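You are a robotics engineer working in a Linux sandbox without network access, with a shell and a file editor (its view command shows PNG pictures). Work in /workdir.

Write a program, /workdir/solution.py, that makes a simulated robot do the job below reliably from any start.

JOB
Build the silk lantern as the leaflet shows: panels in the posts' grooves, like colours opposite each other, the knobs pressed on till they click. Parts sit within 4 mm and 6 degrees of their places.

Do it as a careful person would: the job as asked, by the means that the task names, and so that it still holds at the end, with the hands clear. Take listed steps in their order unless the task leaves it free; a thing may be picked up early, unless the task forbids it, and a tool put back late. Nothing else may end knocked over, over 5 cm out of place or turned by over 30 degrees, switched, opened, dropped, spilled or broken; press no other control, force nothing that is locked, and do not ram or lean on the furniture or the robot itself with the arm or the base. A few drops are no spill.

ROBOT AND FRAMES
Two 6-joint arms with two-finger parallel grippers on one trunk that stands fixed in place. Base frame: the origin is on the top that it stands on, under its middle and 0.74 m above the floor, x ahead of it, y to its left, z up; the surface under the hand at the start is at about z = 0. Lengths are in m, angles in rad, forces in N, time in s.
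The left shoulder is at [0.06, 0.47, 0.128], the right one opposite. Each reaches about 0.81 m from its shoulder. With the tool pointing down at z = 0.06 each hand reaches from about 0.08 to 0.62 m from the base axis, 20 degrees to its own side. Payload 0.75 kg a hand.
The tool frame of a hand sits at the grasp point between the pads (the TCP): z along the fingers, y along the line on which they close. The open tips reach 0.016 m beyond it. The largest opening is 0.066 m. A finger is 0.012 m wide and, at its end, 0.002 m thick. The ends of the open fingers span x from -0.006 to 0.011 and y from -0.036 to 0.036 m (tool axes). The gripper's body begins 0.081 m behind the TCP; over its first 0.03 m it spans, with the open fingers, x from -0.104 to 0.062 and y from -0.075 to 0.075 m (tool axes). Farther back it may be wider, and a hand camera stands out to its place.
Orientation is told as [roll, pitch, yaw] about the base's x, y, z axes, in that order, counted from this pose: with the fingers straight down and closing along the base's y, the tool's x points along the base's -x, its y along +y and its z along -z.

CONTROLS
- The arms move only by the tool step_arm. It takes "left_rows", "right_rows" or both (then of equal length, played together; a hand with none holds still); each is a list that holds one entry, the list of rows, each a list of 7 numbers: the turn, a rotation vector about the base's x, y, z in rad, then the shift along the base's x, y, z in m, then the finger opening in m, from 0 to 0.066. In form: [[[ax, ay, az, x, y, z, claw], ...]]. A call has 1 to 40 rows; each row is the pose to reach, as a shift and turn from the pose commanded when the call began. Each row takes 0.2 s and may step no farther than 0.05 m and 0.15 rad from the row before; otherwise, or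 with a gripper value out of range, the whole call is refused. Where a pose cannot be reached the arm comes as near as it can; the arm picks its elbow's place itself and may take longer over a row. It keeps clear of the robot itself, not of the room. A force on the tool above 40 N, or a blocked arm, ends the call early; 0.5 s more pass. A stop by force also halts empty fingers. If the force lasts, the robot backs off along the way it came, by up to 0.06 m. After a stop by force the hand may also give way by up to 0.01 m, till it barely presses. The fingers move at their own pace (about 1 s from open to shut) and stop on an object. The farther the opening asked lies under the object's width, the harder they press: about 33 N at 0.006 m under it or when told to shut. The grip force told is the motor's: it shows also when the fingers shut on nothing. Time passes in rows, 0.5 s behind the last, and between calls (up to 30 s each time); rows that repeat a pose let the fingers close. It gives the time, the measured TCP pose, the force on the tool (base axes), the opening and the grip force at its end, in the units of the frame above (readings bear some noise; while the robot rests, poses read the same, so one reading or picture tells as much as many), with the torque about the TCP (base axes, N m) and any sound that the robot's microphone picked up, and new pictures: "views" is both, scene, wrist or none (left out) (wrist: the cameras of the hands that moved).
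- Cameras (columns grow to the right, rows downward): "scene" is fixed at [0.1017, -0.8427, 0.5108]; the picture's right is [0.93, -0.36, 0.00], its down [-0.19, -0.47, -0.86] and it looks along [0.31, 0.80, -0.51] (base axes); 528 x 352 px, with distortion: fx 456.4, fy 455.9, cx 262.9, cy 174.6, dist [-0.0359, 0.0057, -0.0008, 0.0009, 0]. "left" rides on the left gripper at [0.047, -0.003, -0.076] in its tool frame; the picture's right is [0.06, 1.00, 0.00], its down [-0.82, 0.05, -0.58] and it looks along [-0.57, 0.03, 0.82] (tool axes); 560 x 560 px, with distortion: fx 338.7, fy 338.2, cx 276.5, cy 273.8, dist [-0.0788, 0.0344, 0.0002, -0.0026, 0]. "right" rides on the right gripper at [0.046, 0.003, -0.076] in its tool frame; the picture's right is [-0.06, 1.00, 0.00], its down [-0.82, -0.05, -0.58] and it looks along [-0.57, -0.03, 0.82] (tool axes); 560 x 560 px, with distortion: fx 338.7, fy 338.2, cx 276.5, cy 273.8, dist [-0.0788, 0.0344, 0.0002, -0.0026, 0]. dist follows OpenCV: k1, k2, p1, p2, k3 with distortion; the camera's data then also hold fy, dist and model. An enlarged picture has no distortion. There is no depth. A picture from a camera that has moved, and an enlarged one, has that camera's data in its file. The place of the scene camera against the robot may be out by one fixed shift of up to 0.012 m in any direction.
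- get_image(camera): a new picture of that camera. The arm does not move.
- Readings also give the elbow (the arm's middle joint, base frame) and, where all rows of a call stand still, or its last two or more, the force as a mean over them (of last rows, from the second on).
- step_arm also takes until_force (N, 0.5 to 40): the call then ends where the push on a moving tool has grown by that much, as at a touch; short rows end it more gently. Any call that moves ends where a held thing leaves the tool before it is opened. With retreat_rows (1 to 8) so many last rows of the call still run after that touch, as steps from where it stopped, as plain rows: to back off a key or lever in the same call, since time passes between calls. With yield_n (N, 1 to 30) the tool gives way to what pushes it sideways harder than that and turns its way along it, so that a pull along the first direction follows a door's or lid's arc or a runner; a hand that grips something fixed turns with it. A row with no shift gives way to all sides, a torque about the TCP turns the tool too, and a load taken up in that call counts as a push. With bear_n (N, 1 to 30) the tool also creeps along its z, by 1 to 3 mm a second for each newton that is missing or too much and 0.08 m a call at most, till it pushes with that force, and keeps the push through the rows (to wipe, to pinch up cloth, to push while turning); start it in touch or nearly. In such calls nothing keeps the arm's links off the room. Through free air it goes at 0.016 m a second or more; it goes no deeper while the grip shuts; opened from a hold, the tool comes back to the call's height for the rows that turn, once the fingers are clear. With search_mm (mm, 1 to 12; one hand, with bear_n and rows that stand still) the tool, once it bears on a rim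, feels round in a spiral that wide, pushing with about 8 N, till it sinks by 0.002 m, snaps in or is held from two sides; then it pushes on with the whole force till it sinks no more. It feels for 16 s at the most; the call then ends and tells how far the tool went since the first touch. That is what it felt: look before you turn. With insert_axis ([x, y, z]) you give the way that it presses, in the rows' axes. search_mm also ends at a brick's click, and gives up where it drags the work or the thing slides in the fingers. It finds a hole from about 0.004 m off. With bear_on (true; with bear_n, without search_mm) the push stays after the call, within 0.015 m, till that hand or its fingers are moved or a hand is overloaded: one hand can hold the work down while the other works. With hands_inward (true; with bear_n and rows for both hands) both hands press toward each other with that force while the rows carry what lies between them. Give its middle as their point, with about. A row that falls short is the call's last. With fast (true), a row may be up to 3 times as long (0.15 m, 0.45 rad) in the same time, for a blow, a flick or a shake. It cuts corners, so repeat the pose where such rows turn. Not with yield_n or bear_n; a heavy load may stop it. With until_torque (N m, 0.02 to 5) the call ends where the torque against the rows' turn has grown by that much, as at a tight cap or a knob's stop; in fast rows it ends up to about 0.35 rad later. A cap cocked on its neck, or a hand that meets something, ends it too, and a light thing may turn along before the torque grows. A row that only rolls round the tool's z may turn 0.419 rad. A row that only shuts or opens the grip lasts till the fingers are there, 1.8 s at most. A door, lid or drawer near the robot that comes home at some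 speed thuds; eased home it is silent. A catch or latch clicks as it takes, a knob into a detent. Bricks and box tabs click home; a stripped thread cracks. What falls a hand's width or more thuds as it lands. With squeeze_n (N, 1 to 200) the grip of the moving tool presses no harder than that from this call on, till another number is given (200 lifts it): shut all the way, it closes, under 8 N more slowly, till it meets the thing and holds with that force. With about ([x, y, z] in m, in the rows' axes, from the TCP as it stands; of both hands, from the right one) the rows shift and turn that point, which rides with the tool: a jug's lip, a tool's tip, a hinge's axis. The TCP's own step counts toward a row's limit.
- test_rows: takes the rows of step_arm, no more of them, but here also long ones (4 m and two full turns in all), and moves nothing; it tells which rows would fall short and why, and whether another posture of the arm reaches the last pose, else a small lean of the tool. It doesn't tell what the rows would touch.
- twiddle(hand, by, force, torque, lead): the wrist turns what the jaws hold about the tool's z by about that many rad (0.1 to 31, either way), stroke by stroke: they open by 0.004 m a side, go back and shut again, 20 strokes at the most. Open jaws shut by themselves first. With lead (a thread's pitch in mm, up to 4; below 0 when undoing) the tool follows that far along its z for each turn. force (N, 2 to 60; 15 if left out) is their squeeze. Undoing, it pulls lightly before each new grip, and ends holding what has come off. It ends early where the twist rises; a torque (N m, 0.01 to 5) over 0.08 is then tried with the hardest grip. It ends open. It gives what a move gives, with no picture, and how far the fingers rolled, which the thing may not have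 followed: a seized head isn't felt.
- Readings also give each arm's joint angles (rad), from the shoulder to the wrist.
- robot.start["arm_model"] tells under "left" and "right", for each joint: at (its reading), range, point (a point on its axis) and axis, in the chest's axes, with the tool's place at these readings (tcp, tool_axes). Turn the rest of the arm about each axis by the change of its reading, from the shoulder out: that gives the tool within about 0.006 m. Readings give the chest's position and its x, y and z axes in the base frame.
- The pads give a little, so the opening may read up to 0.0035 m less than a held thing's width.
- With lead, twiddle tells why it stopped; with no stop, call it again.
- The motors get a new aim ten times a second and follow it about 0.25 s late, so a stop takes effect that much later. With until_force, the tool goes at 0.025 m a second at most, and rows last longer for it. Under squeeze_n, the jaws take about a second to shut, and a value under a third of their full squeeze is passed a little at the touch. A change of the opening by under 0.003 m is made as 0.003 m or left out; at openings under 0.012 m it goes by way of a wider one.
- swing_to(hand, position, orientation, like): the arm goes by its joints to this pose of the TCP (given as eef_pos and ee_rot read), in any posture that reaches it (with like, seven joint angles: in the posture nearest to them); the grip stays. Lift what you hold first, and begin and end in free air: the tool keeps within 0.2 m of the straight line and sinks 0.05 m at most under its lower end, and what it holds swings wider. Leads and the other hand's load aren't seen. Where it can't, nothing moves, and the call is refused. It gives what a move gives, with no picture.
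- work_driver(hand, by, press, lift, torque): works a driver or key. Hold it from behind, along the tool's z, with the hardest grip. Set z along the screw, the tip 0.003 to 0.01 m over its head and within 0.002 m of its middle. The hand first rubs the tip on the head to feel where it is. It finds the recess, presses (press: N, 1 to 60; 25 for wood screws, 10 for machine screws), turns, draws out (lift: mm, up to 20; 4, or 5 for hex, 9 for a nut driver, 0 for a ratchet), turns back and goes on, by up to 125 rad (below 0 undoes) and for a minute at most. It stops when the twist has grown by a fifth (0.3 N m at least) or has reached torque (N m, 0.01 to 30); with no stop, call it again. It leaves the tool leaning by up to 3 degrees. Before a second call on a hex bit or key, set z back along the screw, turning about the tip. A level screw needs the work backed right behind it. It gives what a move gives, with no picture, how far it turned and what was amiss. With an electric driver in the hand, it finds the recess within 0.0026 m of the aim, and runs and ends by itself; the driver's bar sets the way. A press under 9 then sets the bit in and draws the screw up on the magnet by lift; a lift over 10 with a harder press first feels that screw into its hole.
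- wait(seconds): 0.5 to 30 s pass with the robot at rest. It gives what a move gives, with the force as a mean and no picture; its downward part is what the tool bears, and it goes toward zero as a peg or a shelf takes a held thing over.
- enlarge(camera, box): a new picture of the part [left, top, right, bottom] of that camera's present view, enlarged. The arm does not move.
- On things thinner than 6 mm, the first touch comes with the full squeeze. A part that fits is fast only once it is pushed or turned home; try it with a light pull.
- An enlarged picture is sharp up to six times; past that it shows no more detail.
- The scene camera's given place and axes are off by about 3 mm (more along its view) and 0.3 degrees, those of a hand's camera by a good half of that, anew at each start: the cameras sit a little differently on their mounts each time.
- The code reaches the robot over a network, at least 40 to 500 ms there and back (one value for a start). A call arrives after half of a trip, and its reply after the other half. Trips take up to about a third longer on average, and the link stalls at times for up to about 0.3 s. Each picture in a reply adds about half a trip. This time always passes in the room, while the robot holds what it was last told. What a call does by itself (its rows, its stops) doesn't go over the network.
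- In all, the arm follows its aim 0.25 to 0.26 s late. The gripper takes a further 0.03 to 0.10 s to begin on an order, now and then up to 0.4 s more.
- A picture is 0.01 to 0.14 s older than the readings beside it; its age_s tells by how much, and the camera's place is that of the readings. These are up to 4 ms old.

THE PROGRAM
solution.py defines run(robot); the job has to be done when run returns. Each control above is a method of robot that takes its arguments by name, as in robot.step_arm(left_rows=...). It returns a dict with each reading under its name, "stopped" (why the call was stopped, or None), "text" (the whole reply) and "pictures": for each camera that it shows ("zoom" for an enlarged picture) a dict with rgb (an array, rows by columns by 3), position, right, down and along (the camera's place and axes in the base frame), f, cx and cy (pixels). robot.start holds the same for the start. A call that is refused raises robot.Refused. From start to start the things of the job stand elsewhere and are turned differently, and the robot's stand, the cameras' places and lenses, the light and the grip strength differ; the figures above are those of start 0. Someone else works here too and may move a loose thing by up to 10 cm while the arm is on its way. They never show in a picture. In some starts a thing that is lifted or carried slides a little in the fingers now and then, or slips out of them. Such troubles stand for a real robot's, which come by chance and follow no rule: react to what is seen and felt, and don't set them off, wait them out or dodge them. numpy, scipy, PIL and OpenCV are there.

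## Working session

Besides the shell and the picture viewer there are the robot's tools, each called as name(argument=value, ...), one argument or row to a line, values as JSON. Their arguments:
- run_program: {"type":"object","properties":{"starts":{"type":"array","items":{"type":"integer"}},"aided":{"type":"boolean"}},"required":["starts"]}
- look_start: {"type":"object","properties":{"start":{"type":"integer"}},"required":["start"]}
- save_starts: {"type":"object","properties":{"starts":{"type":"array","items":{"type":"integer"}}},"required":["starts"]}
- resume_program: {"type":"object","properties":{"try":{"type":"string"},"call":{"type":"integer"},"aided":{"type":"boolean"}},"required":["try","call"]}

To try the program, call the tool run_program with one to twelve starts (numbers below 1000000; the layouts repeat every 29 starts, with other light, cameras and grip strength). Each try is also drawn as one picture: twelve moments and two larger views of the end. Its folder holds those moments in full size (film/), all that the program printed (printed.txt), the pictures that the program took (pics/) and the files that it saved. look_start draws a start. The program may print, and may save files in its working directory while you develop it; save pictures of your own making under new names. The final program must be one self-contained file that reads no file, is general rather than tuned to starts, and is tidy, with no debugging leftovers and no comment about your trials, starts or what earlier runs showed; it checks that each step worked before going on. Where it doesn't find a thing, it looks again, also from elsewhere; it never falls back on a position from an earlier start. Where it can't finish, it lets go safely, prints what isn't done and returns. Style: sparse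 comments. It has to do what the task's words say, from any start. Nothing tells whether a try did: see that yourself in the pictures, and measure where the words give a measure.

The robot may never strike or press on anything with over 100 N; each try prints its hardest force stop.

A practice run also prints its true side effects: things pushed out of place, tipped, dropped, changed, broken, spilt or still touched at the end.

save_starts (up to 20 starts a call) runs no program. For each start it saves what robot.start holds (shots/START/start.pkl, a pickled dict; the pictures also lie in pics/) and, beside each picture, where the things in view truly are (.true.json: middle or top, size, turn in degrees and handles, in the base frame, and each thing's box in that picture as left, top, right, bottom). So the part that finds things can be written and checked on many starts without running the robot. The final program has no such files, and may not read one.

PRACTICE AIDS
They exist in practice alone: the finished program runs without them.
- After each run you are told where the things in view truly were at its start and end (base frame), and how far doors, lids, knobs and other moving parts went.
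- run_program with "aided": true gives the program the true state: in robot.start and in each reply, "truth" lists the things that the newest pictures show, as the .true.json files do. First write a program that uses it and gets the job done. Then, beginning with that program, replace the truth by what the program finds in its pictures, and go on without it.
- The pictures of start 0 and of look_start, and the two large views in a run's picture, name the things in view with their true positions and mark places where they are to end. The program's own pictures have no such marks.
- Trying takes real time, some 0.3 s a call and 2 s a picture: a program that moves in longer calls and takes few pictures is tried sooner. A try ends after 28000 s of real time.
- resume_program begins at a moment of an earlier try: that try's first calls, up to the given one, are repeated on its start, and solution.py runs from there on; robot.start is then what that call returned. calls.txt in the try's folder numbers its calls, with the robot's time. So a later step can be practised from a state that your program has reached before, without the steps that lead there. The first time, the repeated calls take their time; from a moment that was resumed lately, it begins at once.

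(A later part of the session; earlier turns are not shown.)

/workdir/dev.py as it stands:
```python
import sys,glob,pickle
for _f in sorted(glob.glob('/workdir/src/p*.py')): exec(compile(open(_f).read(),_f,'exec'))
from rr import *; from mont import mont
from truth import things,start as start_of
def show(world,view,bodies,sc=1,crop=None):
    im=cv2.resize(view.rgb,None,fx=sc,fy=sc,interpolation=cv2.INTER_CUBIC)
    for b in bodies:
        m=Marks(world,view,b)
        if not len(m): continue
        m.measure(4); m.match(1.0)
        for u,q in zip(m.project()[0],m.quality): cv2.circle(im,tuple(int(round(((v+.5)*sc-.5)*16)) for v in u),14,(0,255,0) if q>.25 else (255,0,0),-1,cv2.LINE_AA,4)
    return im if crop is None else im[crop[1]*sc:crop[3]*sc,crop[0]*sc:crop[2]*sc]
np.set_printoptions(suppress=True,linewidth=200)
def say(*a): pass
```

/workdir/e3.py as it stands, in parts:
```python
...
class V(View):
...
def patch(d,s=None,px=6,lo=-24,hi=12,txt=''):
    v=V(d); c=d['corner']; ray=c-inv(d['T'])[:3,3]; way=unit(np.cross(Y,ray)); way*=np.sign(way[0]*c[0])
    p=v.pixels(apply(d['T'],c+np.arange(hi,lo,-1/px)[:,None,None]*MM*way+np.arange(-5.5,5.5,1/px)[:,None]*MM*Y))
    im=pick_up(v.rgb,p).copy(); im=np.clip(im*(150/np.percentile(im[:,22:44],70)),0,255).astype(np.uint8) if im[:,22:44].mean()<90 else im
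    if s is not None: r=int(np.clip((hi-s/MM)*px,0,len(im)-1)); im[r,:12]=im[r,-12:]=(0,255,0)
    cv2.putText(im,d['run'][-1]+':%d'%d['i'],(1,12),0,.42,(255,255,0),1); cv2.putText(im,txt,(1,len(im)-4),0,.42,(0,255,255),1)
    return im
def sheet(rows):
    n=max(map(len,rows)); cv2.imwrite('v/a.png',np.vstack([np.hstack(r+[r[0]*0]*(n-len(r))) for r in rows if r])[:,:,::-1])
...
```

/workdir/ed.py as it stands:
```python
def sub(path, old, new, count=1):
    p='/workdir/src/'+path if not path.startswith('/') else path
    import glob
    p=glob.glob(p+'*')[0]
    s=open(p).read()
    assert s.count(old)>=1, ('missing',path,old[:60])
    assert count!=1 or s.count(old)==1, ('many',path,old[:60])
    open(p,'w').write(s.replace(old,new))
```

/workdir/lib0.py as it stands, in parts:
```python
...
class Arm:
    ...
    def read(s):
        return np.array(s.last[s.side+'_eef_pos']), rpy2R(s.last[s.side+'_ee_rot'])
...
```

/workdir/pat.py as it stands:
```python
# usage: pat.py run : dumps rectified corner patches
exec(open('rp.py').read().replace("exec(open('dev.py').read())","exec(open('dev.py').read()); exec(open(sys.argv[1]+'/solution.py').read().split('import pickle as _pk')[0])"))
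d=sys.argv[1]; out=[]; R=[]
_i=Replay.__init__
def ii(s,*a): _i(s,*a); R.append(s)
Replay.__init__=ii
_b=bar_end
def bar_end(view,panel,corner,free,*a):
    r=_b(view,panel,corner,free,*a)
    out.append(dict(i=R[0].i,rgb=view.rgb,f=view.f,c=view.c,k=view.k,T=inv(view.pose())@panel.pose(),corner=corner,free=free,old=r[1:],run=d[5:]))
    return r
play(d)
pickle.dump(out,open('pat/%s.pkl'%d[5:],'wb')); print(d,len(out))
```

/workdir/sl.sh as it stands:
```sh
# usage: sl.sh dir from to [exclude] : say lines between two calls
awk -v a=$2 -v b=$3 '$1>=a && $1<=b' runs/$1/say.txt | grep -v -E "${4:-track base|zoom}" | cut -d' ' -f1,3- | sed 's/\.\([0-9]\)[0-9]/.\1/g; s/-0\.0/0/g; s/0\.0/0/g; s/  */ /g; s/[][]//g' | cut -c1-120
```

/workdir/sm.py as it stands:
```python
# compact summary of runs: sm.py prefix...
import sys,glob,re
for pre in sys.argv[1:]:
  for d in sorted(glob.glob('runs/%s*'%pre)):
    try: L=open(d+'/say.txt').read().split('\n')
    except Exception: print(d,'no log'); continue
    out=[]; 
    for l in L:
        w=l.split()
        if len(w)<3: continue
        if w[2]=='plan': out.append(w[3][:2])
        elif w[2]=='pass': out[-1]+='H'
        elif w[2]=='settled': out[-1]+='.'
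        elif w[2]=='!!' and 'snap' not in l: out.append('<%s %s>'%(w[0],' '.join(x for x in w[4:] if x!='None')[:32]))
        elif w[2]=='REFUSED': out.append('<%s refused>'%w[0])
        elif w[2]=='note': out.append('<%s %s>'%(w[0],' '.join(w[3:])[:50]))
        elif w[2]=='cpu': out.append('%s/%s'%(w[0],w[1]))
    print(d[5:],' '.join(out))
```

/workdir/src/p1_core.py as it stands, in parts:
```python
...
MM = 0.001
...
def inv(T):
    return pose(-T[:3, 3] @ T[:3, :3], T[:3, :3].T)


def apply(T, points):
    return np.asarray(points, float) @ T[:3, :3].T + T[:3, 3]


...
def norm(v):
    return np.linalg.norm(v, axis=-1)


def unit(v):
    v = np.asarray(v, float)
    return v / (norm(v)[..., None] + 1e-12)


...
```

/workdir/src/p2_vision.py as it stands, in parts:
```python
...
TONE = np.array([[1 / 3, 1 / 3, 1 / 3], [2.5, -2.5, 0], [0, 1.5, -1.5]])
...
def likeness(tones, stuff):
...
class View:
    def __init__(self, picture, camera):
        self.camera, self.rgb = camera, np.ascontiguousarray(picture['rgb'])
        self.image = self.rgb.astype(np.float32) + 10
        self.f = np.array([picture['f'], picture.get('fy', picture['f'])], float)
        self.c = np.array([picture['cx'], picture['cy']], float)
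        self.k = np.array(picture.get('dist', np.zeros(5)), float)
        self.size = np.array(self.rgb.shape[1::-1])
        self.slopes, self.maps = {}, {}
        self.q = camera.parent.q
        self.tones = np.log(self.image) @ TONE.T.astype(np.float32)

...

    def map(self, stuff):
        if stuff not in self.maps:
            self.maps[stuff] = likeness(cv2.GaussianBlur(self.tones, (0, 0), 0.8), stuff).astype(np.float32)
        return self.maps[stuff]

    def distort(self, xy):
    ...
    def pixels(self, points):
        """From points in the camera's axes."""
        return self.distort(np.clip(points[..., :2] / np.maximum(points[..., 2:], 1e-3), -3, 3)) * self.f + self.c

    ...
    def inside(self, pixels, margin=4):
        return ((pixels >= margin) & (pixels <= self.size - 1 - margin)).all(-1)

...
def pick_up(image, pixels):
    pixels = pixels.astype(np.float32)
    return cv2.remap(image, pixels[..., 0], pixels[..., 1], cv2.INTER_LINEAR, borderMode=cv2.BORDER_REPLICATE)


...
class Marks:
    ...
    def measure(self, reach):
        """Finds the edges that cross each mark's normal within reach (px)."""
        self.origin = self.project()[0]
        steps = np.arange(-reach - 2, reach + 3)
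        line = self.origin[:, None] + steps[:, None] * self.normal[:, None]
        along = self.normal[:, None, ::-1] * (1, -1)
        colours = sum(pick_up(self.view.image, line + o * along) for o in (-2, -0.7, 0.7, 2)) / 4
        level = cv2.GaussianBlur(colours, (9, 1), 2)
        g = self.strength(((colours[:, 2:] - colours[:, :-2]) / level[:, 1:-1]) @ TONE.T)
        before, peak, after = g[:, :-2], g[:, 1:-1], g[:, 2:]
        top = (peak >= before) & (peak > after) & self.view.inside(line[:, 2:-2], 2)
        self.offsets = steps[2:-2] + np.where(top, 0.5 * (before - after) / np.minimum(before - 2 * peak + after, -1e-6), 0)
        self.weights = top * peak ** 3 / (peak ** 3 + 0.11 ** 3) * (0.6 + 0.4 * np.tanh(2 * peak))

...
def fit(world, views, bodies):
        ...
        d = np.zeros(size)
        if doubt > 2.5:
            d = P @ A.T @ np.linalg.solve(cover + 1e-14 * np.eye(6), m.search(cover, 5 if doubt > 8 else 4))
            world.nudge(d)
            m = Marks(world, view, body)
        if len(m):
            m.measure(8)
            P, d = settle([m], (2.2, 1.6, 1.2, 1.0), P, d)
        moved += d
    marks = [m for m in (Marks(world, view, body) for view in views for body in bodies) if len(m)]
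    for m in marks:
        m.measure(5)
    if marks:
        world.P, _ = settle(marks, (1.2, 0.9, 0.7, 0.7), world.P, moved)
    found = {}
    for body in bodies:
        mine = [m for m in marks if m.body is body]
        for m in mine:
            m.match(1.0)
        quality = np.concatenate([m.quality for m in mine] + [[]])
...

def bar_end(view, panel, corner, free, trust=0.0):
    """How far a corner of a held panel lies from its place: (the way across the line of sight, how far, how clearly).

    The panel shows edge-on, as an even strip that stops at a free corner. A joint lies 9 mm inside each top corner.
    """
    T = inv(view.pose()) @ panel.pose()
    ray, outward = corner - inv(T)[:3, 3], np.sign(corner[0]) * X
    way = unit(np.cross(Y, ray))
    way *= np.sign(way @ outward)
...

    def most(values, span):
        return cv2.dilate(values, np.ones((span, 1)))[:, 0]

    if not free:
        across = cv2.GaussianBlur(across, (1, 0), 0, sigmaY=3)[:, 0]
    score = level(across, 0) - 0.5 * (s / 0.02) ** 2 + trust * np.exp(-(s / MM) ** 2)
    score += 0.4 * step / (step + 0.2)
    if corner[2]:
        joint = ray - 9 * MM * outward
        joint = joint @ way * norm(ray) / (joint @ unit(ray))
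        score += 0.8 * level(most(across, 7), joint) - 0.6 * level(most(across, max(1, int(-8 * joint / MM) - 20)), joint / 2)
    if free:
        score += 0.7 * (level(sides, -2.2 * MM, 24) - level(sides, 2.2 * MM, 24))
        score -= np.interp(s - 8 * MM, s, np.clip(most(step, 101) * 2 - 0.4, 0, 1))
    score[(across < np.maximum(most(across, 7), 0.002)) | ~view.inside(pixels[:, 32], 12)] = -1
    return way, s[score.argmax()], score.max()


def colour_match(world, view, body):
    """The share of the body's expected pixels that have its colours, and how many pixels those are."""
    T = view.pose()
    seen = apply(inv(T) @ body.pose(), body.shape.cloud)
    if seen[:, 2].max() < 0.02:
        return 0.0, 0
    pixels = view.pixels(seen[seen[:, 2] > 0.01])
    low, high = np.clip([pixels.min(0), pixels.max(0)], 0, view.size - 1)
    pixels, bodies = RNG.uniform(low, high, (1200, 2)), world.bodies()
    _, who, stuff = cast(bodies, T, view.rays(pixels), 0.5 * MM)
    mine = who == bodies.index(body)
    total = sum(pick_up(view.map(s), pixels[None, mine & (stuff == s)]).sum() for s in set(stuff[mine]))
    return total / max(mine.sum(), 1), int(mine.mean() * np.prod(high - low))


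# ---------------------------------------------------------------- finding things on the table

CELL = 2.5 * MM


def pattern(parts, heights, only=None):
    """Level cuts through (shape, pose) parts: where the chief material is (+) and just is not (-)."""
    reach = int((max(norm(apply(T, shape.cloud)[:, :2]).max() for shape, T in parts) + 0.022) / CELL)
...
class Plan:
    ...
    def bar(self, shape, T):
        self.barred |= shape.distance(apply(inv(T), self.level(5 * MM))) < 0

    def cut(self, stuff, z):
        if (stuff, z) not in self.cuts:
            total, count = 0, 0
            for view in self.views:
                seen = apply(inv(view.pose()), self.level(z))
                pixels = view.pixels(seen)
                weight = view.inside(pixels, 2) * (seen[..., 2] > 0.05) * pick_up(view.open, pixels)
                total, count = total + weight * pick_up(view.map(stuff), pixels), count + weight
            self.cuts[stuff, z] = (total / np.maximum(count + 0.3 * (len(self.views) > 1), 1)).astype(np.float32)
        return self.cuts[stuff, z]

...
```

run_program(
  starts=[34,35,29,30,38,39],
)

```text
start 34: the program ran to its end; ended at 1734 s after 897 calls; force stops 0; side effects: none; picture: runs/027_start34/film.png
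truly, at the start (base frame, m): lantern base middle [0.377, -0.15, 0.015], turned -85.0 degrees; battery candle middle [0.261, -0.44, 0.033], turned -174.0 degrees; grooved post middle [0.414, -0.449, 0.088], turned -73.0 degrees; grooved post middle [0.432, -0.507, 0.088], turned 17.0 degrees; grooved post middle [0.489, -0.488, 0.088], turned -73.0 degrees; grooved post middle [0.471, -0.431, 0.088], turned -163.0 degrees; pink silk panel middle [0.427, 0.169, 0.065], turned 6.0 degrees; teal silk panel middle [0.432, 0.128, 0.065], turned 6.0 degrees; pink silk panel middle [0.442, 0.032, 0.065], turned 6.0 degrees; teal silk panel middle [0.437, 0.082, 0.065], turned 6.0 degrees; lantern frame middle [0.17, 0.042, 0.006], turned -112.0 degrees; brass knob middle [0.492, -0.09, 0.013], turned 130.0 degrees; brass knob middle [0.491, -0.276, 0.013], turned -89.0 degrees; brass knob middle [0.227, -0.2, 0.013], turned 3.0 degrees; brass knob middle [0.264, -0.304, 0.013], turned 112.0 degrees; panel holder middle [0.434, 0.103, 0.014], turned -84.0 degrees
truly, at the end (base frame, m): lantern base middle [0.377, -0.15, 0.015], turned -85.0 degrees; grooved post middle [0.329, -0.209, 0.088], turned 5.0 degrees; grooved post middle [0.436, -0.199, 0.088], turned 95.0 degrees; grooved post middle [0.426, -0.091, 0.088], turned -175.0 degrees; grooved post middle [0.318, -0.101, 0.088], turned -84.0 degrees; pink silk panel middle [0.431, -0.145, 0.087], turned -84.0 degrees; teal silk panel middle [0.323, -0.155, 0.087], turned -84.0 degrees; pink silk panel middle [0.383, -0.204, 0.087], turned -175.0 degrees; teal silk panel middle [0.371, -0.096, 0.087], turned -175.0 degrees; lantern frame middle [0.378, -0.15, 0.151], turned -174.0 degrees; brass knob middle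 [0.436, -0.199, 0.17], turned -29.0 degrees; brass knob middle [0.425, -0.091, 0.17], turned -127.0 degrees; brass knob middle [0.318, -0.101, 0.17], turned -124.0 degrees; brass knob middle [0.329, -0.208, 0.17], turned 149.0 degrees; leaf collar middle [0.26, 0.435, 0.011], turned -60.0 degrees; leaf collar middle [0.255, 0.55, 0.011], turned -108.0 degrees
Setback: cannot tell how the panel sits in the hand
Setback: the knob does not go in

start 35: the program ran to its end; ended at 794 s after 450 calls; force stops 0; side effects: none; picture: runs/027_start35/film.png
truly, at the start (base frame, m): lantern base middle [0.273, -0.135, 0.015], turned 92.0 degrees; battery candle middle [0.284, -0.497, 0.033], turned -82.0 degrees; grooved post middle [0.388, -0.396, 0.088], turned -120.0 degrees; grooved post middle [0.358, -0.447, 0.088], turned -30.0 degrees; grooved post middle [0.409, -0.478, 0.088], turned -120.0 degrees; grooved post middle [0.44, -0.426, 0.088], turned 150.0 degrees; pink silk panel middle [0.438, 0.064, 0.065], turned 18.0 degrees; teal silk panel middle [0.451, 0.025, 0.065], turned 18.0 degrees; pink silk panel middle [0.481, -0.066, 0.065], turned 18.0 degrees; teal silk panel middle [0.465, -0.018, 0.065], turned 18.0 degrees; lantern frame middle [0.258, 0.099, 0.006], turned 76.0 degrees; brass knob middle [0.345, -0.248, 0.013], turned -33.0 degrees; brass knob middle [0.297, -0.358, 0.013], turned 83.0 degrees; brass knob middle [0.552, -0.461, 0.013], turned -126.0 degrees; brass knob middle [0.459, -0.338, 0.013], turned 101.0 degrees; poppy stem middle [0.5, 0.357, 0.075], turned -90.0 degrees
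truly, at the end (base frame, m): lantern base middle [0.273, -0.135, 0.015], turned 92.0 degrees; battery candle middle [0.273, -0.135, 0.041], turned -93.0 degrees; grooved post middle [0.218, -0.082, 0.088], turned -89.0 degrees; grooved post middle [0.329, -0.187, 0.088], turned 92.0 degrees; grooved post middle [0.221, -0.19, 0.088], turned 2.0 degrees; grooved post middle [0.326, -0.079, 0.088], turned -178.0 degrees; pink silk panel middle [0.271, -0.08, 0.087], turned -178.0 degrees; teal silk panel middle [0.454, 0.017, 0.065], turned 19.0 degrees; pink silk panel middle [0.22, -0.135, 0.087], turned 91.0 degrees; teal silk panel middle [0.274, -0.188, 0.087], turned 2.0 degrees; lantern frame middle [0.258, 0.099, 0.006], turned 76.0 degrees; brass knob middle [0.345, -0.248, 0.013], turned -33.0 degrees; brass knob middle [0.297, -0.358, 0.013], turned 83.0 degrees; brass knob middle [0.552, -0.461, 0.013], turned -126.0 degrees; leaf collar middle [0.26, 0.435, 0.011], turned -60.0 degrees; leaf collar middle [0.255, 0.55, 0.011], turned -108.0 degrees
Setback: cannot get the panel
Setback: cannot get the panel
Setback: cannot get the panel
Setback: cannot get the panel
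Setback: cannot get the panel
Setback: cannot get the panel
Setback: cannot get the panel
Setback: cannot get the panel
Stopped: gave up after too many setbacks. Not in place: panel, frame, knob, knob, knob, knob.

start 29: the program ran to its end; ended at 1800 s after 841 calls; force stops 0; side effects: none; picture: runs/027_start29/film.png
truly, at the start (base frame, m): lantern base middle [0.374, -0.209, 0.015], turned 87.0 degrees; battery candle middle [0.228, -0.137, 0.033], turned 66.0 degrees; grooved post middle [0.427, -0.346, 0.088], turned -93.0 degrees; grooved post middle [0.424, -0.406, 0.088], turned -3.0 degrees; grooved post middle [0.483, -0.41, 0.088], turned -93.0 degrees; grooved post middle [0.487, -0.35, 0.088], turned 177.0 degrees; pink silk panel middle [0.394, 0.071, 0.065], turned 12.0 degrees; teal silk panel middle [0.403, 0.031, 0.065], turned 12.0 degrees; pink silk panel middle [0.423, -0.063, 0.065], turned 12.0 degrees; teal silk panel middle [0.412, -0.014, 0.065], turned 12.0 degrees; lantern frame middle [0.194, 0.014, 0.006], turned -13.0 degrees; brass knob middle [0.543, -0.378, 0.013], turned 51.0 degrees; brass knob middle [0.501, -0.212, 0.013], turned 52.0 degrees; brass knob middle [0.085, -0.22, 0.013], turned 33.0 degrees; panel holder middle [0.408, 0.006, 0.014], turned -78.0 degrees; post holder middle [0.455, -0.378, 0.014], turned -93.0 degrees
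truly, at the end (base frame, m): lantern base middle [0.375, -0.209, 0.015], turned 86.0 degrees; grooved post middle [0.324, -0.151, 0.088], turned -94.0 degrees; grooved post middle [0.317, -0.259, 0.088], turned -4.0 degrees; grooved post middle [0.432, -0.158, 0.088], turned 177.0 degrees; grooved post middle [0.425, -0.266, 0.088], turned 86.0 degrees; pink silk panel middle [0.429, -0.212, 0.087], turned -93.0 degrees; teal silk panel middle [0.321, -0.206, 0.087], turned -94.0 degrees; pink silk panel middle [0.371, -0.263, 0.087], turned -4.0 degrees; teal silk panel middle [0.378, -0.155, 0.087], turned -3.0 degrees; lantern frame middle [0.375, -0.208, 0.151], turned -93.0 degrees; brass knob middle [0.317, -0.259, 0.17], turned -60.0 degrees; brass knob middle [0.432, -0.158, 0.17], turned 18.0 degrees; brass knob middle [0.425, -0.266, 0.17], turned 2.0 degrees; brass knob middle [0.324, -0.151, 0.17], turned -2.0 degrees; leaf collar middle [0.255, 0.55, 0.011], turned -108.0 degrees; stepped block middle [0.365, 0.55, 0.027], turned -90.0 degrees
Setback: the knob does not go in
Setback: the knob does not go in

start 30: the program did not end by itself; ended at 652 s after 340 calls; force stops 0; side effects: lantern panel3 is still touched; picture: runs/027_start30/film.png
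truly, at the start (base frame, m): lantern base middle [0.301, -0.208, 0.015], turned -2.0 degrees; battery candle middle [0.157, -0.326, 0.033], turned 5.0 degrees; grooved post middle [0.371, -0.395, 0.088], turned -92.0 degrees; grooved post middle [0.369, -0.455, 0.088], turned -2.0 degrees; grooved post middle [0.429, -0.457, 0.088], turned -92.0 degrees; grooved post middle [0.431, -0.397, 0.088], turned 178.0 degrees; pink silk panel middle [0.491, 0.101, 0.065], turned -7.0 degrees; teal silk panel middle [0.486, 0.059, 0.065], turned -7.0 degrees; pink silk panel middle [0.475, -0.036, 0.065], turned -7.0 degrees; teal silk panel middle [0.481, 0.014, 0.065], turned -7.0 degrees; lantern frame middle [0.235, 0.023, 0.006], turned -75.0 degrees; brass knob middle [0.175, -0.21, 0.013], turned 87.0 degrees; brass knob middle [0.13, -0.228, 0.013], turned 12.0 degrees; brass knob middle [0.498, -0.337, 0.013], turned 56.0 degrees; brass knob middle [0.537, -0.447, 0.013], turned -48.0 degrees; poppy stem middle [0.5, 0.357, 0.075], turned -90.0 degrees
truly, at the end (base frame, m): lantern base middle [0.301, -0.208, 0.015], turned -2.0 degrees; battery candle middle [0.302, -0.208, 0.041], turned -25.0 degrees; grooved post middle [0.248, -0.152, 0.088], turned -92.0 degrees; grooved post middle [0.245, -0.26, 0.088], turned -1.0 degrees; grooved post middle [0.356, -0.156, 0.088], turned 178.0 degrees; grooved post middle [0.353, -0.264, 0.088], turned 88.0 degrees; pink silk panel middle [0.491, 0.101, 0.065], turned -7.0 degrees; teal silk panel middle [0.486, 0.06, 0.065], turned -7.0 degrees; pink silk panel middle [0.247, -0.205, 0.087], turned -92.0 degrees; teal silk panel middle [0.292, -0.304, 0.244], turned 178.0 degrees; lantern frame middle [0.235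, 0.023, 0.006], turned -75.0 degrees; brass knob middle [0.175, -0.21, 0.013], turned 87.0 degrees; brass knob middle [0.13, -0.228, 0.013], turned 12.0 degrees; brass knob middle [0.498, -0.337, 0.013], turned 56.0 degrees; brass knob middle [0.537, -0.447, 0.013], turned -48.0 degrees; leaf collar middle [0.26, 0.435, 0.011], turned -60.0 degrees

start 38: the program ran to its end; ended at 1395 s after 758 calls; force stops 0; side effects: none; picture: runs/027_start38/film.png
truly, at the start (base frame, m): lantern base middle [0.327, -0.226, 0.015], turned -101.0 degrees; battery candle middle [0.486, -0.328, 0.033], turned 179.0 degrees; grooved post middle [0.365, -0.381, 0.088], turned -97.0 degrees; grooved post middle [0.358, -0.44, 0.088], turned -7.0 degrees; grooved post middle [0.417, -0.448, 0.088], turned -97.0 degrees; grooved post middle [0.424, -0.388, 0.088], turned 173.0 degrees; pink silk panel middle [0.387, 0.127, 0.065], turned 24.0 degrees; teal silk panel middle [0.404, 0.089, 0.065], turned 24.0 degrees; pink silk panel middle [0.443, 0.001, 0.065], turned 24.0 degrees; teal silk panel middle [0.423, 0.047, 0.065], turned 24.0 degrees; lantern frame middle [0.138, -0.138, 0.006], turned -76.0 degrees; brass knob middle [0.194, -0.336, 0.013], turned 60.0 degrees; brass knob middle [0.358, -0.505, 0.013], turned -171.0 degrees; brass knob middle [0.245, -0.424, 0.013], turned 41.0 degrees; brass knob middle [0.241, -0.372, 0.013], turned 42.0 degrees; poppy stem middle [0.5, 0.357, 0.075], turned -90.0 degrees
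truly, at the end (base frame, m): lantern base middle [0.328, -0.226, 0.015], turned -101.0 degrees; grooved post middle [0.265, -0.269, 0.088], turned -11.0 degrees; grooved post middle [0.371, -0.289, 0.088], turned 79.0 degrees; grooved post middle [0.285, -0.163, 0.088], turned -101.0 degrees; grooved post middle [0.391, -0.183, 0.088], turned 169.0 degrees; pink silk panel middle [0.338, -0.173, 0.087], turned 170.0 degrees; teal silk panel middle [0.318, -0.279, 0.087], turned 169.0 degrees; teal silk panel middle [0.381, -0.236, 0.087], turned -100.0 degrees; lantern frame middle [0.328, -0.225, 0.151], turned -100.0 degrees; brass knob middle [0.391, -0.182, 0.17], turned 32.0 degrees; brass knob middle [0.285, -0.163, 0.17], turned -121.0 degrees; brass knob middle [0.265, -0.269, 0.17], turned 74.0 degrees; brass knob middle [0.371, -0.289, 0.17], turned 92.0 degrees; leaf collar middle [0.26, 0.435, 0.011], turned -60.0 degrees; leaf collar middle [0.255, 0.55, 0.011], turned -108.0 degrees; stepped block middle [0.365, 0.55, 0.027], turned -90.0 degrees
Setback: the knob is not in its place
Setback: the knob does not go in

start 39: the program ran to its end; ended at 1152 s after 724 calls; force stops 0; side effects: none; picture: runs/027_start39/film.png
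truly, at the start (base frame, m): lantern base middle [0.294, -0.209, 0.015], turned -178.0 degrees; battery candle middle [0.396, -0.491, 0.033], turned -126.0 degrees; grooved post middle [0.342, -0.358, 0.088], turned -78.0 degrees; grooved post middle [0.354, -0.416, 0.088], turned 12.0 degrees; grooved post middle [0.413, -0.404, 0.088], turned -78.0 degrees; grooved post middle [0.4, -0.345, 0.088], turned -168.0 degrees; pink silk panel middle [0.391, 0.126, 0.065], turned -8.0 degrees; teal silk panel middle [0.386, 0.085, 0.065], turned -8.0 degrees; pink silk panel middle [0.372, -0.01, 0.065], turned -8.0 degrees; teal silk panel middle [0.379, 0.04, 0.065], turned -8.0 degrees; lantern frame middle [0.193, 0.011, 0.006], turned -131.0 degrees; brass knob middle [0.419, -0.133, 0.013], turned -137.0 degrees; brass knob middle [0.499, -0.204, 0.013], turned 158.0 degrees; brass knob middle [0.224, -0.511, 0.013], turned -10.0 degrees; brass knob middle [0.237, -0.393, 0.013], turned -3.0 degrees; panel holder middle [0.382, 0.06, 0.014], turned -98.0 degrees
truly, at the end (base frame, m): lantern base middle [0.294, -0.209, 0.015], turned -178.0 degrees; battery candle middle [0.294, -0.209, 0.041], turned -3.0 degrees; grooved post middle [0.239, -0.157, 0.088], turned -88.0 degrees; grooved post middle [0.242, -0.265, 0.088], turned 2.0 degrees; grooved post middle [0.35, -0.262, 0.088], turned 92.0 degrees; grooved post middle [0.347, -0.153, 0.088], turned -178.0 degrees; pink silk panel middle [0.348, -0.208, 0.087], turned -89.0 degrees; pink silk panel middle [0.241, -0.211, 0.087], turned 92.0 degrees; teal silk panel middle [0.296, -0.264, 0.087], turned -178.0 degrees; lantern frame middle [0.295, -0.209, 0.151], turned -178.0 degrees; brass knob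 middle [0.239, -0.157, 0.17], turned -90.0 degrees; brass knob middle [0.347, -0.153, 0.17], turned 164.0 degrees; brass knob middle [0.242, -0.265, 0.17], turned 53.0 degrees; brass knob middle [0.35, -0.262, 0.17], turned 1.0 degrees; leaf collar middle [0.26, 0.435, 0.011], turned -60.0 degrees; stepped block middle [0.365, 0.55, 0.027], turned -90.0 degrees
```

```bash
cd /workdir; python sm.py 027; cp -r src src_v3; ls runs/027_start30; tail -5 runs/027_start30/calls.txt; cat runs/027_start30/printed.txt | tail; grep -h cpu runs/027*/say.txt
```

```text
027_start29 <34 aside knob right [0.12 -0.12] [0.00 0.00 -1.00]> ca. po. po. po. po. pa. pa. paH. paH. fr. kn.. kn. kn. kn..... <708 the knob does not go in> kn...... <799 the knob does not go in> <802 aside knob right [0.19 0.01] [0.03 0.21 -0.98]> kn. 841/t1800
runs/027_start30 no log
027_start34 <34 aside knob right [0.44 -0.28] [0.12 0.07 -0.99]> ca. po. po. po. po... paH. paH. paH. paH. <542 cannot tell how the panel sits in the hand> pa. fr. kn. kn. kn. kn...... <852 the knob does not go in> kn.. 897/t1734
027_start35 ca. po. po. po. po. pa. pa. pa <330 cannot get the panel> paH. pa <414 cannot get the panel> pa <420 cannot get the panel> pa <426 cannot get the panel> pa <432 cannot get the panel> pa <438 cannot get the panel> pa <444 cannot get the panel> pa <450 cannot get the panel> 450/t794
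027_start38 <35 aside knob right [0.28 -0.09] [0.00 0.00 -1.00]> ca. po. po. po. po.. pa. paH. paH. paH. fr. kn. kn. kn. kn <619 the knob is not in its place> <626 found knob 1.88 [352.62 -110.38 -0.00] 0.00> kn...... <718 the knob does not go in> <721 aside knob right [0.14 -0.14] [-0.07 -0.19 -0.98]> kn. 758/t1395
027_start39 ca. po. po. po. po. pa. paH. paH. paH. fr. kn.. kn. kn...... kn. 724/t1152
calls.txt
film
film.png
pics
printed.txt
solution.py
336 636.6 s step_arm
337 638.9 s step_arm
338 645.9 s step_arm
339 651.7 s step_arm
340 652.1 s get_image
841 t1800 cpu 206.89
897 t1734 cpu 216.89
450 t794 cpu 128.50
758 t1395 cpu 191.56
724 t1152 cpu 180.12
```

```bash
cd /workdir && for d in runs/027*; do echo $d $(stat -c %y $d/solution.py | cut -c12-19) $(stat -c %y $d/pics/$(ls $d/pics | head -1) | cut -c12-19) $(stat -c %y $d/pics/$(ls $d/pics | tail -1) | cut -c12-19) $(stat -c %y $d/calls.txt | cut -c12-19) $(du -sm $d | cut -f1)MB; done; dmesg 2>/dev/null | tail -5; free -m; cat /sys/fs/cgroup/memory.events /sys/fs/cgroup/memory.max /sys/fs/cgroup/memory.peak 2>/dev/null; df -h /workdir | tail -1; ls runs/027_start30/pics | tail -4; cat rp.py
```

```text
runs/027_start29 16:08:55 00:00:00 00:00:00 00:00:00 271MB
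runs/027_start30 16:08:56 00:00:00 00:00:00 00:00:00 59MB
runs/027_start34 16:08:56 00:00:00 00:00:00 00:00:00 385MB
runs/027_start35 16:09:08 00:00:00 00:00:00 00:00:00 184MB
runs/027_start38 16:08:56 00:00:00 00:00:00 00:00:00 250MB
runs/027_start39 16:09:09 00:00:00 00:00:00 00:00:00 236MB
               total        used        free      shared  buff/cache   available
Mem:            3984         347        3607          13         262        3637
Swap:              0           0           0
/dev/vda        252G  7.7G   74G  10% /
372_right.json
372_right.png
382_right.json
382_right.png
exec(open('dev.py').read())
import traceback
class End(Exception): pass
class Replay:
    class Refused(Exception): pass
    def __init__(s,d,stop=10**9):
        s.L=load(d); s.i=0; s.stop=stop; s.start=s.L[0][2]
    def __getattr__(s,n):
        def g(**kw):
            if n=='test_rows': raise End('test_rows')
            s.i+=1
            if s.i>=len(s.L) or s.i>s.stop: raise End('end of log %d'%s.i)
            m,k,r=s.L[s.i]
            if m!=n: raise End('mismatch at %d: %s vs %s'%(s.i,n,m))
            if 'refused' in r: raise s.Refused(r['refused'])
            return dict(r,pictures={c:dec(p) for c,p in r.get('pictures',{}).items()})
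        return g
def play(d,stop=10**9):
    global RNG
    RNG=np.random.default_rng(0)
    r=Replay(d,stop); b=Builder(r)
    try: b.build()
    except End as e: print(e)
    except Trouble as e: print('Trouble',e, r.i); b.tb=e.__traceback__
    return b
```

```bash
cd /workdir && grep -h gauge runs/027_start34/say.txt | cut -d' ' -f1,6- | awk '{printf "%s | ", $0} END {print ""}' | sed 's/[][]//g' | fold -w 220; echo; ./sl.sh 027_start34 150 215 "track|zoom|sight" | grep -E "settled|stage|seated"
```

```text
257 2.00 -1.38 2.09 1.45 | 261 -0.12 0.00 1.62 2.05 1.40 1.32 | 265 0.12 0.00 0.00 2.10 1.37 1.35 | 269 0.00 0.12 2.43 1.73 | 274 0.00 0.12 2.70 1.73 | 279 0.00 0.12 2.64 1.73 | 285 0.00 0.12 2.62 1.73 | 289 0.00 0.12 2.
64 1.74 | 328 1.00 -0.75 2.38 1.52 | 332 0.12 0.00 1.00 1.68 1.32 1.39 | 336 0.12 0.00 0.00 1.85 1.30 1.40 | 340 0.12 0.00 2.20 1.63 | 346 0.12 0.00 2.20 1.65 | 351 0.12 0.12 2.18 1.66 | 363 0.00 0.12 2.30 1.65 | 403 9.8
8 -7.38 1.41 1.34 | 407 0.12 0.25 9.00 2.01 1.43 1.51 | 411 0.25 0.00 -0.12 1.89 1.15 1.62 | 415 0.00 0.00 2.54 1.65 | 421 0.00 0.00 2.29 1.65 | 426 0.00 0.00 2.33 1.61 | 434 0.00 0.00 2.34 1.65 | 438 0.00 0.00 2.31 1.65
 | 476 1.12 -0.50 2.33 1.62 | 480 0.00 0.00 0.75 1.73 1.28 1.38 | 484 1.25 0.00 0.00 1.90 1.28 1.33 | 488 0.12 0.00 0.12 1.80 1.30 1.35 | 492 -1.38 -0.12 1.82 1.73 | 497 0.00 0.00 2.27 1.70 | 502 0.38 -0.25 2.45 1.74 | 5
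14 0.25 -0.25 2.40 1.70 | 518 0.12 -0.25 2.00 1.73 | 522 0.12 -0.12 3.00 1.60 1.30 1.31 | 526 1.12 0.00 0.00 2.06 1.30 1.33 | 530 -1.00 0.00 0.00 1.77 1.27 1.33 | 534 1.25 0.00 0.12 1.95 1.33 1.33 | 538 -1.25 0.00 0.00 1
.68 1.28 1.35 | 542 0.62 0.00 0.00 2.18 1.30 1.31 | 548 -0.50 -0.12 2.48 1.72 | 552 0.50 0.00 0.12 2.12 1.34 1.37 | 556 -1.00 0.00 0.00 1.75 1.32 1.36 | 560 0.38 0.00 0.12 2.15 1.31 1.31 | 564 0.88 -0.12 2.13 1.75 | 569 
-1.12 0.12 2.25 1.67 | 574 0.12 -0.25 1.91 1.67 | 578 0.12 -0.25 3.88 1.68 1.30 1.32 | 582 0.50 0.00 0.00 2.23 1.31 1.38 | 586 0.88 0.00 0.00 1.92 1.33 1.31 | 590 0.12 0.00 0.00 1.85 1.30 1.35 | 594 -1.25 0.00 1.81 1.69 
| 600 -0.12 -0.12 2.16 1.68 | 605 0.50 -0.38 2.31 1.67 | 613 0.50 -0.38 2.28 1.69 | 617 0.50 -0.38 2.30 1.68 | 

159 settled post 0 0 0 0 1.2 0 0 1.2
161 stage 5.5 4.8 4.7 0 -0.1 -4.8 0 0 -4.7
163 stage 9.5 9.4 9.3 -0.1 -0.3 -9.3 -0.1 -0.4 -9.4
165 stage 15.0 14.8 14.8 0.1 0.1 -14.8 0.1 0.1 -14.8
167 stage 22.0 21.3 21.5 0.1 0 -21.5 0.1 0 -21.5
170 seated post 1.8 -0.1 0.3 0 0 0 -0.2
190 settled post 0 0.3 -0.2 -0.2 1.2 -0.2 -0.2 1.2
192 stage 5.5 0.9 0.9 -0.5 -0.8 -0.9 -0.5 -0.6 -1.0
205 settled post 1 0.3 0.1 -0.2 1.4 0.1 -0.2 1.4
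207 stage 5.5 1.5 1.1 -0.6 -0.5 -1.1 -0.6 -0.5 -1.2
```

```bash
cd /workdir && cat e3.py; OMP_NUM_THREADS=1 timeout 550 python pat.py runs/027_start34
```

```text
exec(open('dev.py').read())
import glob
class V(View):
    def __init__(s,d):
        s.rgb=d['rgb']; s.f,s.c,s.k=d['f'],d['c'],d['k']; s.size=np.array(s.rgb.shape[1::-1]); s.image=s.rgb.astype(np.float32)+10
        s.tones=np.log(s.image)@TONE.T.astype(np.float32)
    def pose(s): return np.eye(4)
class Pn:
    def __init__(s,T): s.T=T
    def pose(s): return s.T
D=[d for f in sorted(glob.glob('pat/*.pkl')) for d in pickle.load(open(f,'rb'))]
for d in D: d['kind']='B' if not d['corner'][2] else 'F' if d['free'] else 'N'
def patch(d,s=None,px=6,lo=-24,hi=12,txt=''):
    v=V(d); c=d['corner']; ray=c-inv(d['T'])[:3,3]; way=unit(np.cross(Y,ray)); way*=np.sign(way[0]*c[0])
    p=v.pixels(apply(d['T'],c+np.arange(hi,lo,-1/px)[:,None,None]*MM*way+np.arange(-5.5,5.5,1/px)[:,None]*MM*Y))
    im=pick_up(v.rgb,p).copy(); im=np.clip(im*(150/np.percentile(im[:,22:44],70)),0,255).astype(np.uint8) if im[:,22:44].mean()<90 else im
    if s is not None: r=int(np.clip((hi-s/MM)*px,0,len(im)-1)); im[r,:12]=im[r,-12:]=(0,255,0)
    cv2.putText(im,d['run'][-1]+':%d'%d['i'],(1,12),0,.42,(255,255,0),1); cv2.putText(im,txt,(1,len(im)-4),0,.42,(0,255,255),1)
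    return im
def sheet(rows):
    n=max(map(len,rows)); cv2.imwrite('v/a.png',np.vstack([np.hstack(r+[r[0]*0]*(n-len(r))) for r in rows if r])[:,:,::-1])
if __name__=='__main__' and len(sys.argv)>1:
    rows=[]
    for k in 'FNB':
        L=[d for d in D if d['kind']==k]; print(k,len(L)); L=[L[i] for i in np.linspace(0,len(L)-1,21).astype(int)]
        rows.append([patch(d,d['old'][0],txt='%.1f'%d['old'][1]) for d in L])
    sheet(rows)
Setback: cannot tell how the panel sits in the hand
Setback: the knob does not go in
runs/027_start34 130
```

```bash
cd /workdir && cat > /tmp/x.py <<'EOF'
import sys; sys.argv=sys.argv[:1]
exec(open('e3.py').read())
L=[d for d in D if d['run']=='027_start34' and d['kind']=='F' and d['i'] in (261,332,480,484,488,492,497,526,530,534,538)]
sheet([[patch(d,d['old'][0],px=11,lo=-14,hi=8,txt='%.1f'%d['old'][1]) for d in L]])
EOF
rm -f v/a.png; python /tmp/x.py
```

```text
(no output)
```

View /workdir/v/a.png

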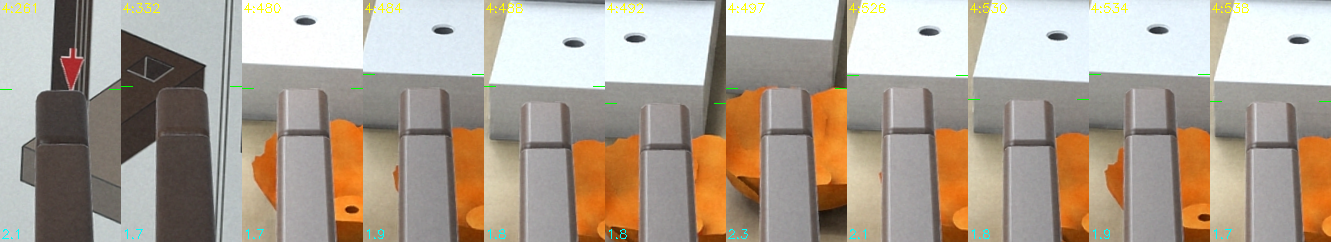

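```bash
cd /workdir && cat rr.py && cat > /tmp/e.py <<'EOF'
exec(open('ed.py').read())
import re
s=open('src/p2_vision.py').read()
a=s.index('def bar_end('); b=s.index('def colour_match(')
s=s[:a]+'''def most(values, span):
    return cv2.dilate(values, np.ones((span, 1)))[:, 0]


def end_scores(view, pixels, joint, free):
    """How much each row of a strip of pixels looks like the end of a bar. joint is how far inside it is jointed."""
    s = (np.arange(len(pixels)) - len(pixels) // 2) * MM / 8
    tones = cv2.GaussianBlur(pick_up(view.tones, pixels), (0, 0), 1.5)
    slopes = norm(np.gradient(cv2.blur(tones, (7, 1)), axis=0))
    across, outside = slopes[:, [24, 32, 40]].min(1), np.minimum(most(slopes[:, 3], 7), most(slopes[:, 61], 7))
    along = norm(np.gradient(cv2.blur(tones, (1, 7)), axis=1))
    sides = np.minimum(along[:, 6:18].max(1), along[:, 47:59].max(1))
    middle = median_filter(tones[:, 24:41].mean(1), (25, 1))
    step = np.pad(norm(middle[14:] - middle[:-14]), 7)

    def level(values, at, span=1):
        return np.interp(s + at, s, cv2.blur(values / (values + 0.012), (1, span))[:, 0])

    if not free:
        across = cv2.GaussianBlur(across, (1, 0), 0, sigmaY=3)[:, 0]
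    score = level(across, 0) - 0.5 * (s / 0.02) ** 2 + 0.4 * step / (step + 0.2)
    if joint:
        score += 0.8 * level(most(across, 7), joint) - 0.6 * level(most(across, max(1, int(-8 * joint / MM) - 20)), joint / 2)
    if free:
        score += 0.7 * (level(sides, -2.2 * MM, 24) - level(sides, 2.2 * MM, 24))
        score -= np.interp(s - 8 * MM, s, np.clip(most(step, 101) * 2 - 0.4, 0, 1))
        score -= 0.4 * np.clip(1.5 * outside / (across + 0.005) - 0.5, 0, 1)
    score[(across < np.maximum(most(across, 7), 0.002)) | ~view.inside(pixels[:, 32], 12)] = 0
    return score


def bar_end(views, T, corner, free, trust=0.0):
    """How far a corner of a held panel lies from its place: (the way across the line of sight, how far, how clearly).

    The panel, at T in the camera, shows edge-on, as an even strip that stops at a free corner. A joint lies 9 mm
    inside each top corner. Views from different places differ only in what lies behind.
    """
    ray, outward = corner - inv(T)[:3, 3], np.sign(corner[0]) * X
    way = unit(np.cross(Y, ray))
    way *= np.sign(way @ outward)
    joint = ray - 9 * MM * outward
    joint = joint @ way * norm(ray) / (joint @ unit(ray)) if corner[2] else 0
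    s, y = np.arange(-160, 161) * MM / 8, np.arange(-32, 33) * MM / 8
    points = apply(T, corner + s[:, None, None] * way + y[:, None] * Y)
    scores = np.array([end_scores(view, view.pixels(points), joint, free) for view in views])
    near = np.array([most(score, 5) for score in scores])
    best = (near.mean(0) + trust * np.exp(-(s / 0.6 / MM) ** 4)).argmax()
    return way, s[(scores * (np.abs(s - s[best]) < 0.3 * MM)).argmax(1)].mean(), near[:, best].min()


'''+s[b:]
open('src/p2_vision.py','w').write(s)
sub('p2',"        self.image = self.rgb.astype(np.float32) + 10\n","")
sub('p2',"np.log(self.image) @ TONE","np.log(self.rgb + np.float32(10)) @ TONE")
sub('p2',"        colours = sum(pick_up(self.view.image, line + o * along) for","        image = self.view.rgb + np.float32(10)\n        colours = sum(pick_up(image, line + o * along) for")
sub('p2','''    def map(self, stuff):
        if stuff not in self.maps:
            self.maps[stuff] = likeness(cv2.GaussianBlur(self.tones, (0, 0), 0.8), stuff).astype(np.float32)
        return self.maps[stuff]
''','''    def shows(self, stuff, pixels):
        """How much these pixels look like a material."""
        if stuff not in self.maps:
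            self.maps[stuff] = np.uint8(255 * likeness(cv2.GaussianBlur(self.tones, (0, 0), 0.8), stuff))
        return pick_up(self.maps[stuff], pixels) / np.float32(255)
''')
sub('p2',"pick_up(view.map(s), pixels[None, mine & (stuff == s)]).sum()","view.shows(s, pixels[None, mine & (stuff == s)]).sum()")
sub('p2',"pick_up(view.map(stuff), pixels)","view.shows(stuff, pixels)")
sub('p2',"""        moved += d
    marks =""","""        moved += d
    for view in views:
        view.slopes.clear()
    marks =""")
EOF
python /tmp/e.py; cat > e6.py <<'EOF'
import sys; a=sys.argv[1:]; sys.argv=sys.argv[:1]
exec(open('e3.py').read())
for d in D:
    d['new']=bar_end([V(d)],d['T'],d['corner'],d['free'])[1:]
rows=[]
for k in 'FNB':
    L=[d for d in D if d['kind']==k]; ch=[d for d in L if abs(d['new'][0]-d['old'][0])>0.5*MM and d['run']>'026']
    print(k,len(L),'changed',len(ch),'score',np.percentile([d['new'][1] for d in L],[2,10,50]).round(2),[(d['run'][-2:],d['i'],round(d['old'][0]*1e3,1),round(d['new'][0]*1e3,1)) for d in ch][:20])
EOF
OMP_NUM_THREADS=1 python e6.py
```

```text
import glob,pickle,os,cv2
def last(n=1): return sorted(glob.glob('/workdir/runs/*'))[-n]
def load(d): return pickle.load(open(d+'/log.pkl','rb'))
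def dec(p): return dict(p,rgb=cv2.imdecode(p['rgb'],1)) if p['rgb'].ndim<3 else p
def pics(log): return [(i,k,p,r) for i,(n,kw,r) in enumerate(log) for k,p in r.get('pictures',{}).items()]
F 472 changed 9 score [1.3  1.59 1.98] [('t5', 617, np.float64(0.6), np.float64(-0.1)), ('t5', 629, np.float64(0.1), np.float64(-0.6)), ('34', 484, np.float64(1.2), np.float64(0.0)), ('34', 488, np.float64(0.1), np.float64(-1.2)), ('34', 526, np.float64(1.1), np.float64(0.1)), ('34', 534, np.float64(1.2), np.float64(0.0)), ('34', 552, np.float64(0.5), np.float64(-0.5)), ('34', 586, np.float64(0.9), np.float64(-0.4)), ('34', 590, np.float64(0.1), np.float64(-1.2))]
N 472 changed 1 score [0.95 1.27 1.34] [('34', 426, np.float64(0.0), np.float64(0.9))]
B 180 changed 4 score [0.41 0.55 1.43] [('t6', 400, np.float64(5.0), np.float64(-6.2)), ('t6', 492, np.float64(-7.5), np.float64(-8.2)), ('t6', 508, np.float64(-0.2), np.float64(6.2)), ('t6', 564, np.float64(4.0), np.float64(0.9))]
```

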